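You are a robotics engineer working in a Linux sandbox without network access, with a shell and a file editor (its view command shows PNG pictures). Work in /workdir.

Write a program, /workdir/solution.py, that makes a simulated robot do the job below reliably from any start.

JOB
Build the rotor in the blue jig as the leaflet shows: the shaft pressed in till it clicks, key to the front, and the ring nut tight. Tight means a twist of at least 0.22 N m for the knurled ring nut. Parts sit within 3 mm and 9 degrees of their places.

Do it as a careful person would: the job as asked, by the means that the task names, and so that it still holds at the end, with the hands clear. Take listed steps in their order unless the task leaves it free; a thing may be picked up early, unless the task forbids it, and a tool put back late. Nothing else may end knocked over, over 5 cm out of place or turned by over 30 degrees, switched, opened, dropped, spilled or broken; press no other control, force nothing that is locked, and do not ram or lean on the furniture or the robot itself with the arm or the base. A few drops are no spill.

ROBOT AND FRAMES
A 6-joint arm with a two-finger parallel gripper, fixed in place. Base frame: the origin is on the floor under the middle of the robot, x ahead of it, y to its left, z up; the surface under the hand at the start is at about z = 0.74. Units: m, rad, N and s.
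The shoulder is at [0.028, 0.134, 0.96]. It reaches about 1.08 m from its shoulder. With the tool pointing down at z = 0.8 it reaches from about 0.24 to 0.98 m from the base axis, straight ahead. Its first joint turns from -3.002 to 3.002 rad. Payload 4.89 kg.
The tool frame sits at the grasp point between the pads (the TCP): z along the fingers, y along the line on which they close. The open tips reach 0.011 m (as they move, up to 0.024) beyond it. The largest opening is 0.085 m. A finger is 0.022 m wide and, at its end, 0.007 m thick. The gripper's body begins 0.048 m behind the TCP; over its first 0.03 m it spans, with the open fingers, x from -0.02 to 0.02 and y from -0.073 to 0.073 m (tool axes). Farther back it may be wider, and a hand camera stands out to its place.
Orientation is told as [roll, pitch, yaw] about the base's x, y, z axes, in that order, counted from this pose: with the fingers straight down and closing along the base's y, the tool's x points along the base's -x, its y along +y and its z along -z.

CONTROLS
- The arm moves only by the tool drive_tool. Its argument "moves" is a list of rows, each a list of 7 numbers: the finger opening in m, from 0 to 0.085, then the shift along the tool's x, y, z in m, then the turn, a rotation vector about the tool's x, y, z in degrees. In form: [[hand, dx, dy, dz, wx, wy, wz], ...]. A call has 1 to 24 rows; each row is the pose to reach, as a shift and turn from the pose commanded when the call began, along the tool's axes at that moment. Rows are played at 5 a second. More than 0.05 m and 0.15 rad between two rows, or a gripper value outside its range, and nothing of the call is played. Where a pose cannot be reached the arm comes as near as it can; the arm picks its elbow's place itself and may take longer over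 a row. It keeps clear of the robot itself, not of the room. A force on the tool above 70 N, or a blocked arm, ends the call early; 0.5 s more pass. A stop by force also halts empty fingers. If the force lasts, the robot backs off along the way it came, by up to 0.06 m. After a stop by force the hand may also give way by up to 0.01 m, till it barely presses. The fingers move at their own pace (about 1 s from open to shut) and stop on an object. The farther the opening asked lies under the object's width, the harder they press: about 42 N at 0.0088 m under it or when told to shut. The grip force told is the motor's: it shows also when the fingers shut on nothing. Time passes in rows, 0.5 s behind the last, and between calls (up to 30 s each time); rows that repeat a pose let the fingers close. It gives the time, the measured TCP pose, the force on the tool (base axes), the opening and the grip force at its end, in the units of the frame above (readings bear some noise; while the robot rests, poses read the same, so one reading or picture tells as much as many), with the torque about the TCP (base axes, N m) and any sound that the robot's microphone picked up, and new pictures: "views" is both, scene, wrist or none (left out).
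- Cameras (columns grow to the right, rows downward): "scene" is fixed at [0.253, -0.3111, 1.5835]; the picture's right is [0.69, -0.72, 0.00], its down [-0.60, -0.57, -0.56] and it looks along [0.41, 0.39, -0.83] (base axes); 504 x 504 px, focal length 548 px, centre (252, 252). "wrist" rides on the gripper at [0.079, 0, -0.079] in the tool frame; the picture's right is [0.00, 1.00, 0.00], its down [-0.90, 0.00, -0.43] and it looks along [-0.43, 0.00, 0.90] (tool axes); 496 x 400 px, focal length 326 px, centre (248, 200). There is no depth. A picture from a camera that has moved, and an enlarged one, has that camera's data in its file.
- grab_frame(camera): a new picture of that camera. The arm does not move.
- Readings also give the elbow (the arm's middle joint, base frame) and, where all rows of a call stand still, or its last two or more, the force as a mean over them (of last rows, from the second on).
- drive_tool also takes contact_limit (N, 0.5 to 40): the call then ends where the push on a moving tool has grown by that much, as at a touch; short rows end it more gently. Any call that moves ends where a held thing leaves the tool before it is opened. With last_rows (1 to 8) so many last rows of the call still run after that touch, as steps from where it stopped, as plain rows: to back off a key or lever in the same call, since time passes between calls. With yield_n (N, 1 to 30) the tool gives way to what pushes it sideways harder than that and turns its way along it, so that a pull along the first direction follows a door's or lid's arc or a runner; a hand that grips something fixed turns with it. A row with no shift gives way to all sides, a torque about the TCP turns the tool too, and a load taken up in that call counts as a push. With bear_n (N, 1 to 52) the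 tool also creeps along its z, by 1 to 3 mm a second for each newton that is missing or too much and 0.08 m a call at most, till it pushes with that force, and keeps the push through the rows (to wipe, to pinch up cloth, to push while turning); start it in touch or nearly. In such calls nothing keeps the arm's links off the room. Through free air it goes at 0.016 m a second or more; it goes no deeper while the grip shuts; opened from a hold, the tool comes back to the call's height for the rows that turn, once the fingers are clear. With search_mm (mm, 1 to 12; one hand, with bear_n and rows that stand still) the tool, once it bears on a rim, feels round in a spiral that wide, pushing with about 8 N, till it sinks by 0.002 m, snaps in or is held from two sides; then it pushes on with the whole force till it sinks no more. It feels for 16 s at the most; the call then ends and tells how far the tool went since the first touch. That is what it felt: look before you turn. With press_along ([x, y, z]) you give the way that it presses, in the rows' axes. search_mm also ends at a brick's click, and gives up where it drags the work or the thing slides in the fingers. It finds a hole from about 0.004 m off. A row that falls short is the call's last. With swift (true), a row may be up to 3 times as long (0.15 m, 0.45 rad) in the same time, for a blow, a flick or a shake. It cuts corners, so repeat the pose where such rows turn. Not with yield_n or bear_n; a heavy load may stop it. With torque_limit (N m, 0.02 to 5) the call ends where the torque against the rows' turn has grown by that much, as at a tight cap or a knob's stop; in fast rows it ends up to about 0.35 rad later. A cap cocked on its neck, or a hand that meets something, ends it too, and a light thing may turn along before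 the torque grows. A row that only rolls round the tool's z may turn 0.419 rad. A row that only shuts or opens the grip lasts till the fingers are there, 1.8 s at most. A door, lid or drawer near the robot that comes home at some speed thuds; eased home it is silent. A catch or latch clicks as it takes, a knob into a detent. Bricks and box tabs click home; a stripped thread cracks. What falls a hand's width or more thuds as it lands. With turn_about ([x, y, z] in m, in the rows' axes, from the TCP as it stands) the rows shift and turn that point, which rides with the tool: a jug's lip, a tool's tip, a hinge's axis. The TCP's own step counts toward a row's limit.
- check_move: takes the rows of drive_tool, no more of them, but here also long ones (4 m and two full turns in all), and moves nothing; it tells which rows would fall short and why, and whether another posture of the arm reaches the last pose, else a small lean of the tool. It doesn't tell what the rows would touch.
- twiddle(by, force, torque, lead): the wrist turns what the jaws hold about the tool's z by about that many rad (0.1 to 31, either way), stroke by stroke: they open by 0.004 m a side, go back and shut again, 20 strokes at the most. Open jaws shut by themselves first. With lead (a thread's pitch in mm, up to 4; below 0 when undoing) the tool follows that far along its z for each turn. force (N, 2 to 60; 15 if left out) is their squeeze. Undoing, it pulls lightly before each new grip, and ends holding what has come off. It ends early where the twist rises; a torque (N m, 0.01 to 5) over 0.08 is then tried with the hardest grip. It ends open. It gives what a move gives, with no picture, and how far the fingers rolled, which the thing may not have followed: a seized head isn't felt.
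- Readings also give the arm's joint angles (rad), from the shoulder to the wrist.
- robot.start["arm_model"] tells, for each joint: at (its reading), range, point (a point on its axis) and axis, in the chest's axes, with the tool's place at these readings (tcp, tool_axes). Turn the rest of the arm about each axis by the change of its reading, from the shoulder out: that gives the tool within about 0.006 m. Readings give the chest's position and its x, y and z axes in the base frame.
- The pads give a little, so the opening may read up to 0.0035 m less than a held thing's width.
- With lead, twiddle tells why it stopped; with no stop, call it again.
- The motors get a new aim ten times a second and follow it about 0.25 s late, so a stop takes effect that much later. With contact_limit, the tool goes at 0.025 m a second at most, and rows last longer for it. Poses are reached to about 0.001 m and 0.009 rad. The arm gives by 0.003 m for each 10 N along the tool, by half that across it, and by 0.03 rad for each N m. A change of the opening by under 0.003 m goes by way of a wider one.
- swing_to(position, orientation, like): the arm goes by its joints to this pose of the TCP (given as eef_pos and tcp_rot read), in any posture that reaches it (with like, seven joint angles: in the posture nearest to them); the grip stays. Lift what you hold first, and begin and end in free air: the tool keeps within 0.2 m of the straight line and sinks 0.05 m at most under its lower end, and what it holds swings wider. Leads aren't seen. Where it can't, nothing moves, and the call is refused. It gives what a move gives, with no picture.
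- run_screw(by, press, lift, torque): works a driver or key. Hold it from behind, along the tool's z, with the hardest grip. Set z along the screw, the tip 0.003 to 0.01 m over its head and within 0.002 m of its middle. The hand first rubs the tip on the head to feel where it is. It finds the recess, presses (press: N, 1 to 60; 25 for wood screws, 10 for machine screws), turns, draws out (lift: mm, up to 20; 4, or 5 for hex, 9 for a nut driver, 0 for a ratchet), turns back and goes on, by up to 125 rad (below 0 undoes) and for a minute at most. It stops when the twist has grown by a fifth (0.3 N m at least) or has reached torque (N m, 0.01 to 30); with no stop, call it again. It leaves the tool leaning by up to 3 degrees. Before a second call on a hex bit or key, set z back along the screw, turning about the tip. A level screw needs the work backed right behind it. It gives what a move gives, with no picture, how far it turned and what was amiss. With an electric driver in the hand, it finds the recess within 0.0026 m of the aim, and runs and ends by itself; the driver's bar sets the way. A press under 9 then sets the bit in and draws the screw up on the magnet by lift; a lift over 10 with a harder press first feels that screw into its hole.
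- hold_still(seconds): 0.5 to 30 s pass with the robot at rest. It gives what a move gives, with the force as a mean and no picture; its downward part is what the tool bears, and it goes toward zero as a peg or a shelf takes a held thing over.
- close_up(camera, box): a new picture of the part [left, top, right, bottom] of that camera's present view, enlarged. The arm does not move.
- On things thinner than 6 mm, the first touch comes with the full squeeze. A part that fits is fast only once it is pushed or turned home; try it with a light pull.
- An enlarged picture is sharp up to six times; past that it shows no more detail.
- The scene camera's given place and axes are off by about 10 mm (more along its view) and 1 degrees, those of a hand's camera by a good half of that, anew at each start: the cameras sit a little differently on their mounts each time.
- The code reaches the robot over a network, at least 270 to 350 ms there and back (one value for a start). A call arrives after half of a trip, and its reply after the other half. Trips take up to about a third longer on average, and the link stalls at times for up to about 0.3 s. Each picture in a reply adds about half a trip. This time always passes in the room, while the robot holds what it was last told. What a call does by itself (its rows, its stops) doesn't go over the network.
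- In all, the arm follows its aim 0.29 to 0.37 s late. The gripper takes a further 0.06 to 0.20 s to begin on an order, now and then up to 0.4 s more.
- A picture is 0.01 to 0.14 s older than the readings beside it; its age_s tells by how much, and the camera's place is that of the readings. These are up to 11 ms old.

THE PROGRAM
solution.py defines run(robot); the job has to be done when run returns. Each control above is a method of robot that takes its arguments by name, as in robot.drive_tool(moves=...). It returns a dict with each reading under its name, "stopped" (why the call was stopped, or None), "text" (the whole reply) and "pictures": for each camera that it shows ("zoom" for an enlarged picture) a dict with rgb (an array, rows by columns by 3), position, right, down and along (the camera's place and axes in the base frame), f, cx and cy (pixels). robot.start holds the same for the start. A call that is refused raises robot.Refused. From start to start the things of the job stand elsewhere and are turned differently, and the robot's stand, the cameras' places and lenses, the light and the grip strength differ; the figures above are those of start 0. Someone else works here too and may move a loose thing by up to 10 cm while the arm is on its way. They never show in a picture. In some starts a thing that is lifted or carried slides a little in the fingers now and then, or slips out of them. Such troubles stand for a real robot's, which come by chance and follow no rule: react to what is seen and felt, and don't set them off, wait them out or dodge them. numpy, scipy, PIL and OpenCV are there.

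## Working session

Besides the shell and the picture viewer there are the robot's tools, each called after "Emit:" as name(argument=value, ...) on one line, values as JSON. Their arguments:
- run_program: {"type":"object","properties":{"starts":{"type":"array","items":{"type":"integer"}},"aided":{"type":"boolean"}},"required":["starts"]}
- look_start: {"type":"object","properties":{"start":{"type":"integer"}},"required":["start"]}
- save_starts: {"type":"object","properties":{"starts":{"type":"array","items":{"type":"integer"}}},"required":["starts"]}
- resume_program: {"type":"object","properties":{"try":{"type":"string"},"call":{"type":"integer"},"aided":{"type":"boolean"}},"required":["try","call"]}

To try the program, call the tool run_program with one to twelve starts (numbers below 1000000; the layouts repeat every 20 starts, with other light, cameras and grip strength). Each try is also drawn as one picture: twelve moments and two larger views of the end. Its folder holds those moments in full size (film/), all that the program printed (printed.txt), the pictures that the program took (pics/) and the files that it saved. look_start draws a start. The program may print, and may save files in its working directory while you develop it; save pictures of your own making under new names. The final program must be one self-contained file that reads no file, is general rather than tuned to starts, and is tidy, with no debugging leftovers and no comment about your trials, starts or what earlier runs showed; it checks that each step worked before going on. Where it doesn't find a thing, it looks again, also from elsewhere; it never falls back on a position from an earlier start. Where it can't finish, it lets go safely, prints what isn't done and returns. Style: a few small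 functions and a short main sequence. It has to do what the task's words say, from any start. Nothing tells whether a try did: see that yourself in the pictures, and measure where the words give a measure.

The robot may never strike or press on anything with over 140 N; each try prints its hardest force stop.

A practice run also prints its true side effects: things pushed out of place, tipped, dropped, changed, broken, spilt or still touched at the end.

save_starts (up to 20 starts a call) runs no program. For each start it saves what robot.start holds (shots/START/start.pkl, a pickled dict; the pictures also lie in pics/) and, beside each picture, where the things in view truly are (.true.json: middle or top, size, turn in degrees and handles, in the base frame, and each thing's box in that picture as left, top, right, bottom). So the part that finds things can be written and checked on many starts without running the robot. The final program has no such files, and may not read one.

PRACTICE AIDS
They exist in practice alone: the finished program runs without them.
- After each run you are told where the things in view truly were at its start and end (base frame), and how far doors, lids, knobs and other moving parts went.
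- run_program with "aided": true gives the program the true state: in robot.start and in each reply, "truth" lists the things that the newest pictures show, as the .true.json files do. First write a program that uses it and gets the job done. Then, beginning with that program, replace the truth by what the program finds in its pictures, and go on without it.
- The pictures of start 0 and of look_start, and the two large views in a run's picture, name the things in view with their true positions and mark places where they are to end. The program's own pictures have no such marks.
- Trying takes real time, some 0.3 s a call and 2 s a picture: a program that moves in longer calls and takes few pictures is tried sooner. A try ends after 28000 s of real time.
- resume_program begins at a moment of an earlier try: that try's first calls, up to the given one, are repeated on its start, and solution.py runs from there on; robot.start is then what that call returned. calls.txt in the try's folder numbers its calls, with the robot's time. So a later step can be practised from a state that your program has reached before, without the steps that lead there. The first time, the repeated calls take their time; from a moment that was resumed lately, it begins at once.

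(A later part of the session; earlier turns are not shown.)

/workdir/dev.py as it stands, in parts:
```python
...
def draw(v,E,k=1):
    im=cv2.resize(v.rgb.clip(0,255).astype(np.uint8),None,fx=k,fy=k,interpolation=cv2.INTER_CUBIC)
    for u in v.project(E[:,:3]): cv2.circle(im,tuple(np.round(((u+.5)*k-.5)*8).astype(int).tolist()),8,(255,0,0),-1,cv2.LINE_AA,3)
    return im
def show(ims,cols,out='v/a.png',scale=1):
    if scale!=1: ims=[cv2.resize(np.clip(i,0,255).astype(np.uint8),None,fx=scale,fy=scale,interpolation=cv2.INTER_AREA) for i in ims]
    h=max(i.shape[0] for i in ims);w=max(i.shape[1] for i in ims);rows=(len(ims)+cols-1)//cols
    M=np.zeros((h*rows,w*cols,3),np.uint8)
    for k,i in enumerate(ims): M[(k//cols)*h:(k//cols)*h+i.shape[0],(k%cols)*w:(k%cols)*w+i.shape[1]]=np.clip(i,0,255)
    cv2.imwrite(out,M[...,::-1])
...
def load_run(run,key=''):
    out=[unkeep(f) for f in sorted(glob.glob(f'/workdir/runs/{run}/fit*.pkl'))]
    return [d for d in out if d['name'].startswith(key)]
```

Emit:
run_program(starts=[24,25,26,27,28,29,30,31,32,33,34,35])

```text
start 24: the program ran to its end; ended at 753 s after 282 calls; force stops 0; side effects: none; picture: runs/021_start24/film.png
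truly, at the start (base frame, m): end ring middle [0.613, 0.094, 0.744], turned 87.0 degrees; lamination pack middle [0.786, -0.018, 0.749], turned 116.0 degrees; lamination pack middle [0.66, 0.243, 0.749], turned 176.0 degrees; end ring middle [0.579, -0.175, 0.744], turned -95.0 degrees; magnet block middle [0.74, -0.207, 0.761], turned -90.0 degrees; magnet block middle [0.74, -0.252, 0.761], turned -90.0 degrees; magnet block middle [0.74, -0.297, 0.761], turned -90.0 degrees; magnet block middle [0.74, -0.342, 0.761], turned -90.0 degrees; ball bearing middle [0.8, -0.389, 0.744], turned -156.0 degrees; rotor shaft middle [0.76, 0.11, 0.803], turned -50.0 degrees; knurled ring nut middle [0.641, -0.348, 0.746], turned 46.0 degrees
truly, at the end (base frame, m): end ring middle [0.68, -0.06, 0.832], turned -91.0 degrees; lamination pack middle [0.68, -0.06, 0.801], turned -91.0 degrees; lamination pack middle [0.68, -0.06, 0.819], turned -91.0 degrees; end ring middle [0.68, -0.06, 0.788], turned -91.0 degrees; ball bearing middle [0.68, -0.06, 0.853], turned -157.0 degrees; rotor shaft middle [0.68, -0.06, 0.814], turned -90.0 degrees; knurled ring nut middle [0.68, -0.06, 0.842], turned 22.0 degrees; leaflet middle [1.008, -0.071, 0.873], turned -88.0 degrees
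The rotor is built.

start 25: the program ran to its end; ended at 957 s after 347 calls; force stops 0; side effects: none; picture: runs/021_start25/film.png
truly, at the start (base frame, m): end ring middle [0.49, -0.066, 0.744], turned -75.0 degrees; lamination pack middle [0.741, -0.068, 0.749], turned -88.0 degrees; lamination pack middle [0.601, 0.187, 0.749], turned 12.0 degrees; end ring middle [0.538, -0.266, 0.744], turned 152.0 degrees; magnet block middle [0.69, -0.258, 0.761], turned -90.0 degrees; magnet block middle [0.69, -0.303, 0.761], turned -90.0 degrees; magnet block middle [0.69, -0.348, 0.761], turned -90.0 degrees; magnet block middle [0.69, -0.393, 0.761], turned -90.0 degrees; ball bearing middle [0.762, -0.378, 0.744], turned -118.0 degrees; rotor shaft middle [0.71, 0.06, 0.803], turned -50.0 degrees; knurled ring nut middle [0.634, -0.248, 0.746], turned 87.0 degrees
truly, at the end (base frame, m): end ring middle [0.63, -0.11, 0.788], turned -93.0 degrees; lamination pack middle [0.63, -0.11, 0.801], turned -92.0 degrees; lamination pack middle [0.63, -0.11, 0.819], turned -92.0 degrees; end ring middle [0.63, -0.11, 0.832], turned -92.0 degrees; ball bearing middle [0.63, -0.11, 0.853], turned -118.0 degrees; rotor shaft middle [0.63, -0.11, 0.814], turned -90.0 degrees; knurled ring nut middle [0.63, -0.11, 0.842], turned 63.0 degrees; leaflet middle [0.935, 0.004, 0.873], turned -84.0 degrees
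The rotor is built.

start 26: the program ran to its end; ended at 702 s after 264 calls; force stops 0; side effects: none; picture: runs/021_start26/film.png
truly, at the start (base frame, m): end ring middle [0.585, 0.071, 0.744], turned -154.0 degrees; lamination pack middle [0.461, 0.159, 0.749], turned -4.0 degrees; lamination pack middle [0.631, 0.29, 0.749], turned 25.0 degrees; end ring middle [0.499, -0.028, 0.744], turned 87.0 degrees; magnet block middle [0.69, -0.207, 0.761], turned -90.0 degrees; magnet block middle [0.69, -0.252, 0.761], turned -90.0 degrees; magnet block middle [0.69, -0.297, 0.761], turned -90.0 degrees; magnet block middle [0.69, -0.342, 0.761], turned -90.0 degrees; ball bearing middle [0.572, -0.351, 0.744], turned -20.0 degrees; rotor shaft middle [0.71, 0.11, 0.803], turned -50.0 degrees; knurled ring nut middle [0.505, -0.16, 0.746], turned 24.0 degrees
truly, at the end (base frame, m): end ring middle [0.63, -0.06, 0.832], turned -90.0 degrees; lamination pack middle [0.63, -0.06, 0.801], turned -92.0 degrees; lamination pack middle [0.63, -0.06, 0.819], turned -91.0 degrees; end ring middle [0.63, -0.06, 0.788], turned -92.0 degrees; ball bearing middle [0.63, -0.06, 0.853], turned -20.0 degrees; rotor shaft middle [0.63, -0.06, 0.814], turned -90.0 degrees; knurled ring nut middle [0.63, -0.06, 0.842], turned -1.0 degrees; leaflet middle [0.851, -0.145, 0.873], turned -93.0 degrees
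The rotor is built.

start 27: the program ran to its end; ended at 712 s after 261 calls; force stops 0; side effects: none; picture: runs/021_start27/film.png
truly, at the start (base frame, m): end ring middle [0.65, 0.191, 0.744], turned -59.0 degrees; lamination pack middle [0.711, 0.353, 0.749], turned -134.0 degrees; lamination pack middle [0.801, -0.014, 0.749], turned 78.0 degrees; end ring middle [0.586, -0.113, 0.744], turned 156.0 degrees; magnet block middle [0.74, -0.158, 0.761], turned -90.0 degrees; magnet block middle [0.74, -0.203, 0.761], turned -90.0 degrees; magnet block middle [0.74, -0.248, 0.761], turned -90.0 degrees; magnet block middle [0.74, -0.293, 0.761], turned -90.0 degrees; ball bearing middle [0.512, -0.159, 0.744], turned 134.0 degrees; rotor shaft middle [0.76, 0.16, 0.803], turned -50.0 degrees; knurled ring nut middle [0.619, -0.276, 0.746], turned 52.0 degrees
truly, at the end (base frame, m): end ring middle [0.68, -0.01, 0.832], turned -90.0 degrees; lamination pack middle [0.68, -0.01, 0.819], turned -90.0 degrees; lamination pack middle [0.68, -0.01, 0.801], turned -90.0 degrees; end ring middle [0.68, -0.01, 0.788], turned -89.0 degrees; ball bearing middle [0.68, -0.01, 0.853], turned 133.0 degrees; rotor shaft middle [0.68, -0.01, 0.814], turned -90.0 degrees; knurled ring nut middle [0.68, -0.01, 0.842], turned 23.0 degrees; leaflet middle [0.993, 0.045, 0.873], turned -86.0 degrees
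The rotor is built.

start 28: the program ran to its end; ended at 72 s after 33 calls; force stops 0; side effects: none; picture: runs/021_start28/film.png
truly, at the start (base frame, m): end ring middle [0.521, 0.301, 0.744], turned -98.0 degrees; lamination pack middle [0.411, 0.025, 0.749], turned -5.0 degrees; lamination pack middle [0.687, 0.419, 0.749], turned 140.0 degrees; end ring middle [0.543, -0.051, 0.744], turned -19.0 degrees; magnet block middle [0.64, -0.057, 0.761], turned -90.0 degrees; magnet block middle [0.64, -0.102, 0.761], turned -90.0 degrees; magnet block middle [0.64, -0.147, 0.761], turned -90.0 degrees; magnet block middle [0.64, -0.192, 0.761], turned -90.0 degrees; ball bearing middle [0.744, -0.17, 0.744], turned 4.0 degrees; rotor shaft middle [0.66, 0.26, 0.803], turned -50.0 degrees; knurled ring nut middle [0.411, -0.046, 0.746], turned 61.0 degrees; leaflet middle [0.857, 0.134, 0.873], turned -103.0 degrees
truly, at the end (base frame, m): end ring middle [0.521, 0.301, 0.744], turned -98.0 degrees; lamination pack middle [0.411, 0.025, 0.749], turned -5.0 degrees; lamination pack middle [0.687, 0.419, 0.749], turned 140.0 degrees; end ring middle [0.543, -0.051, 0.744], turned -19.0 degrees; magnet block middle [0.64, -0.057, 0.761], turned -90.0 degrees; magnet block middle [0.64, -0.102, 0.761], turned -90.0 degrees; magnet block middle [0.64, -0.147, 0.761], turned -90.0 degrees; magnet block middle [0.64, -0.192, 0.761], turned -90.0 degrees; ball bearing middle [0.744, -0.17, 0.744], turned 4.0 degrees; rotor shaft middle [0.606, 0.198, 0.751], turned 139.0 degrees; knurled ring nut middle [0.411, -0.046, 0.746], turned 61.0 degrees; leaflet middle [0.857, 0.134, 0.873], turned -103.0 degrees
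Stopped: . Not done: shaft, lower end ring, lower pack, upper pack, magnet 1, magnet 2, magnet 3, magnet 4, upper end ring, ring nut, ball bearing.

start 29: the program ran to its end; ended at 899 s after 321 calls; force stops 0; side effects: none; picture: runs/021_start29/film.png
truly, at the start (base frame, m): end ring middle [0.611, 0.18, 0.744], turned -46.0 degrees; lamination pack middle [0.441, -0.082, 0.749], turned -160.0 degrees; lamination pack middle [0.851, 0.327, 0.749], turned 175.0 degrees; end ring middle [0.48, 0.034, 0.744], turned 175.0 degrees; magnet block middle [0.69, -0.158, 0.761], turned -90.0 degrees; magnet block middle [0.69, -0.203, 0.761], turned -90.0 degrees; magnet block middle [0.69, -0.248, 0.761], turned -90.0 degrees; magnet block middle [0.69, -0.293, 0.761], turned -90.0 degrees; ball bearing middle [0.573, -0.115, 0.744], turned 41.0 degrees; rotor shaft middle [0.71, 0.16, 0.803], turned -50.0 degrees; knurled ring nut middle [0.614, -0.248, 0.746], turned 129.0 degrees
truly, at the end (base frame, m): end ring middle [0.63, -0.01, 0.832], turned -90.0 degrees; lamination pack middle [0.63, -0.01, 0.819], turned -90.0 degrees; lamination pack middle [0.63, -0.01, 0.801], turned -91.0 degrees; end ring middle [0.63, -0.01, 0.788], turned -90.0 degrees; ball bearing middle [0.63, -0.01, 0.853], turned 41.0 degrees; rotor shaft middle [0.63, -0.01, 0.814], turned -90.0 degrees; knurled ring nut middle [0.63, -0.01, 0.842], turned 105.0 degrees; leaflet middle [0.91, 0.033, 0.873], turned -93.0 degrees
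The rotor is built.

start 30: the program ran to its end; ended at 847 s after 321 calls; force stops 0; side effects: none; picture: runs/021_start30/film.png
truly, at the start (base frame, m): end ring middle [0.682, 0.244, 0.744], turned 146.0 degrees; lamination pack middle [0.589, 0.214, 0.749], turned -166.0 degrees; lamination pack middle [0.687, 0.469, 0.749], turned -150.0 degrees; end ring middle [0.642, -0.013, 0.744], turned 53.0 degrees; magnet block middle [0.79, -0.058, 0.761], turned -90.0 degrees; magnet block middle [0.79, -0.103, 0.761], turned -90.0 degrees; magnet block middle [0.79, -0.148, 0.761], turned -90.0 degrees; magnet block middle [0.79, -0.193, 0.761], turned -90.0 degrees; ball bearing middle [0.857, -0.317, 0.744], turned -75.0 degrees; rotor shaft middle [0.81, 0.26, 0.803], turned -50.0 degrees; knurled ring nut middle [0.582, -0.138, 0.746], turned 59.0 degrees; leaflet middle [0.981, 0.028, 0.873], turned -85.0 degrees
truly, at the end (base frame, m): end ring middle [0.73, 0.09, 0.832], turned -91.0 degrees; lamination pack middle [0.73, 0.09, 0.801], turned -91.0 degrees; lamination pack middle [0.73, 0.09, 0.819], turned -89.0 degrees; end ring middle [0.73, 0.09, 0.788], turned -89.0 degrees; ball bearing middle [0.73, 0.09, 0.853], turned -76.0 degrees; rotor shaft middle [0.73, 0.09, 0.814], turned -90.0 degrees; knurled ring nut middle [0.73, 0.09, 0.842], turned 33.0 degrees; leaflet middle [0.981, 0.028, 0.873], turned -85.0 degrees
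The rotor is built.

start 31: the program ran to its end; ended at 1844 s after 643 calls; force stops 0; side effects: none; picture: runs/021_start31/film.png
truly, at the start (base frame, m): end ring middle [0.651, 0.159, 0.744], turned -92.0 degrees; lamination pack middle [0.518, 0.048, 0.749], turned -68.0 degrees; lamination pack middle [0.524, 0.306, 0.749], turned -54.0 degrees; end ring middle [0.569, -0.155, 0.744], turned -134.0 degrees; magnet block middle [0.74, -0.158, 0.761], turned -90.0 degrees; magnet block middle [0.74, -0.203, 0.761], turned -90.0 degrees; magnet block middle [0.74, -0.248, 0.761], turned -90.0 degrees; magnet block middle [0.74, -0.293, 0.761], turned -90.0 degrees; ball bearing middle [0.753, -0.459, 0.744], turned 15.0 degrees; rotor shaft middle [0.76, 0.16, 0.803], turned -50.0 degrees; knurled ring nut middle [0.667, -0.191, 0.746], turned 45.0 degrees
truly, at the end (base frame, m): lamination pack middle [0.518, 0.048, 0.749], turned -68.0 degrees; end ring middle [0.569, -0.155, 0.744], turned -134.0 degrees; magnet block middle [0.74, -0.158, 0.761], turned -90.0 degrees; magnet block middle [0.74, -0.203, 0.761], turned -90.0 degrees; magnet block middle [0.74, -0.248, 0.761], turned -90.0 degrees; magnet block middle [0.74, -0.293, 0.761], turned -90.0 degrees; ball bearing middle [0.753, -0.459, 0.744], turned 15.0 degrees; rotor shaft middle [0.509, -0.307, 0.796], turned 61.0 degrees; knurled ring nut middle [0.667, -0.191, 0.746], turned 45.0 degrees
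Stopped: the shaft does not sit in its place. Not done: shaft, lower end ring, lower pack, upper pack, magnet 1, magnet 2, magnet 3, magnet 4, upper end ring, ring nut, ball bearing.

start 32: the program ran to its end; ended at 720 s after 285 calls; force stops 0; side effects: none; picture: runs/021_start32/film.png
truly, at the start (base frame, m): end ring middle [0.405, 0.06, 0.744], turned 0.0 degrees; lamination pack middle [0.702, -0.14, 0.749], turned -162.0 degrees; lamination pack middle [0.714, 0.183, 0.749], turned -18.0 degrees; end ring middle [0.415, -0.171, 0.744], turned -53.0 degrees; magnet block middle [0.64, -0.257, 0.761], turned -90.0 degrees; magnet block middle [0.64, -0.302, 0.761], turned -90.0 degrees; magnet block middle [0.64, -0.347, 0.761], turned -90.0 degrees; magnet block middle [0.64, -0.392, 0.761], turned -90.0 degrees; ball bearing middle [0.434, -0.471, 0.744], turned -82.0 degrees; rotor shaft middle [0.66, 0.06, 0.803], turned -50.0 degrees; knurled ring nut middle [0.384, -0.335, 0.746], turned 147.0 degrees; leaflet middle [0.87, -0.14, 0.873], turned -86.0 degrees
truly, at the end (base frame, m): end ring middle [0.58, -0.11, 0.832], turned -91.0 degrees; lamination pack middle [0.58, -0.11, 0.801], turned -92.0 degrees; lamination pack middle [0.58, -0.11, 0.819], turned -92.0 degrees; end ring middle [0.58, -0.11, 0.788], turned -92.0 degrees; ball bearing middle [0.58, -0.11, 0.853], turned -82.0 degrees; rotor shaft middle [0.58, -0.11, 0.814], turned -90.0 degrees; knurled ring nut middle [0.58, -0.11, 0.842], turned 122.0 degrees; leaflet middle [0.87, -0.14, 0.873], turned -86.0 degrees
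The rotor is built.

start 33: the program ran to its end; ended at 732 s after 280 calls; force stops 0; side effects: none; picture: runs/021_start33/film.png
truly, at the start (base frame, m): end ring middle [0.496, 0.107, 0.744], turned 2.0 degrees; lamination pack middle [0.565, -0.037, 0.749], turned 111.0 degrees; lamination pack middle [0.869, 0.311, 0.749], turned 27.0 degrees; end ring middle [0.542, -0.149, 0.744], turned 50.0 degrees; magnet block middle [0.74, -0.108, 0.761], turned -90.0 degrees; magnet block middle [0.74, -0.153, 0.761], turned -90.0 degrees; magnet block middle [0.74, -0.198, 0.761], turned -90.0 degrees; magnet block middle [0.74, -0.243, 0.761], turned -90.0 degrees; ball bearing middle [0.551, -0.247, 0.744], turned 102.0 degrees; rotor shaft middle [0.76, 0.21, 0.803], turned -50.0 degrees; knurled ring nut middle [0.68, -0.087, 0.746], turned 100.0 degrees
truly, at the end (base frame, m): end ring middle [0.68, 0.04, 0.788], turned -89.0 degrees; lamination pack middle [0.68, 0.04, 0.801], turned -92.0 degrees; lamination pack middle [0.68, 0.04, 0.819], turned -91.0 degrees; end ring middle [0.68, 0.04, 0.832], turned -91.0 degrees; ball bearing middle [0.68, 0.04, 0.853], turned 102.0 degrees; rotor shaft middle [0.68, 0.04, 0.814], turned -90.0 degrees; knurled ring nut middle [0.68, 0.04, 0.842], turned 75.0 degrees; leaflet middle [0.971, -0.086, 0.873], turned -93.0 degrees
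The rotor is built.

start 34: the program ran to its end; ended at 742 s after 298 calls; force stops 0; side effects: none; picture: runs/021_start34/film.png
truly, at the start (base frame, m): end ring middle [0.56, 0.025, 0.744], turned 37.0 degrees; lamination pack middle [0.736, 0.313, 0.749], turned 146.0 degrees; lamination pack middle [0.739, 0.166, 0.749], turned 80.0 degrees; end ring middle [0.65, -0.147, 0.744], turned -124.0 degrees; magnet block middle [0.79, -0.157, 0.761], turned -90.0 degrees; magnet block middle [0.79, -0.202, 0.761], turned -90.0 degrees; magnet block middle [0.79, -0.247, 0.761], turned -90.0 degrees; magnet block middle [0.79, -0.292, 0.761], turned -90.0 degrees; ball bearing middle [0.681, -0.41, 0.744], turned -138.0 degrees; rotor shaft middle [0.81, 0.16, 0.803], turned -50.0 degrees; knurled ring nut middle [0.668, -0.247, 0.746], turned -96.0 degrees
truly, at the end (base frame, m): end ring middle [0.73, -0.01, 0.832], turned -91.0 degrees; lamination pack middle [0.73, -0.01, 0.819], turned -91.0 degrees; lamination pack middle [0.73, -0.01, 0.801], turned -91.0 degrees; end ring middle [0.73, -0.01, 0.788], turned -90.0 degrees; ball bearing middle [0.73, -0.009, 0.853], turned -138.0 degrees; rotor shaft middle [0.73, -0.01, 0.814], turned -90.0 degrees; knurled ring nut middle [0.73, -0.01, 0.842], turned -124.0 degrees; leaflet middle [1.014, -0.127, 0.873], turned -97.0 degrees
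The rotor is built.

start 35: the program ran to its end; ended at 751 s after 299 calls; force stops 0; side effects: none; picture: runs/021_start35/film.png
truly, at the start (base frame, m): end ring middle [0.611, 0.111, 0.744], turned -7.0 degrees; lamination pack middle [0.763, 0.312, 0.749], turned 5.0 degrees; lamination pack middle [0.559, 0.282, 0.749], turned -11.0 degrees; end ring middle [0.705, -0.128, 0.744], turned 40.0 degrees; magnet block middle [0.79, -0.107, 0.761], turned -90.0 degrees; magnet block middle [0.79, -0.152, 0.761], turned -90.0 degrees; magnet block middle [0.79, -0.197, 0.761], turned -90.0 degrees; magnet block middle [0.79, -0.242, 0.761], turned -90.0 degrees; ball bearing middle [0.615, -0.197, 0.744], turned -93.0 degrees; rotor shaft middle [0.81, 0.21, 0.803], turned -50.0 degrees; knurled ring nut middle [0.606, -0.138, 0.746], turned 83.0 degrees
truly, at the end (base frame, m): end ring middle [0.73, 0.04, 0.788], turned -90.0 degrees; lamination pack middle [0.73, 0.04, 0.801], turned -89.0 degrees; lamination pack middle [0.73, 0.04, 0.819], turned -89.0 degrees; end ring middle [0.73, 0.04, 0.832], turned -89.0 degrees; ball bearing middle [0.73, 0.041, 0.853], turned -94.0 degrees; rotor shaft middle [0.73, 0.04, 0.814], turned -90.0 degrees; knurled ring nut middle [0.73, 0.04, 0.842], turned 49.0 degrees; leaflet middle [1.01, 0.076, 0.873], turned -100.0 degrees
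The rotor is built.
```

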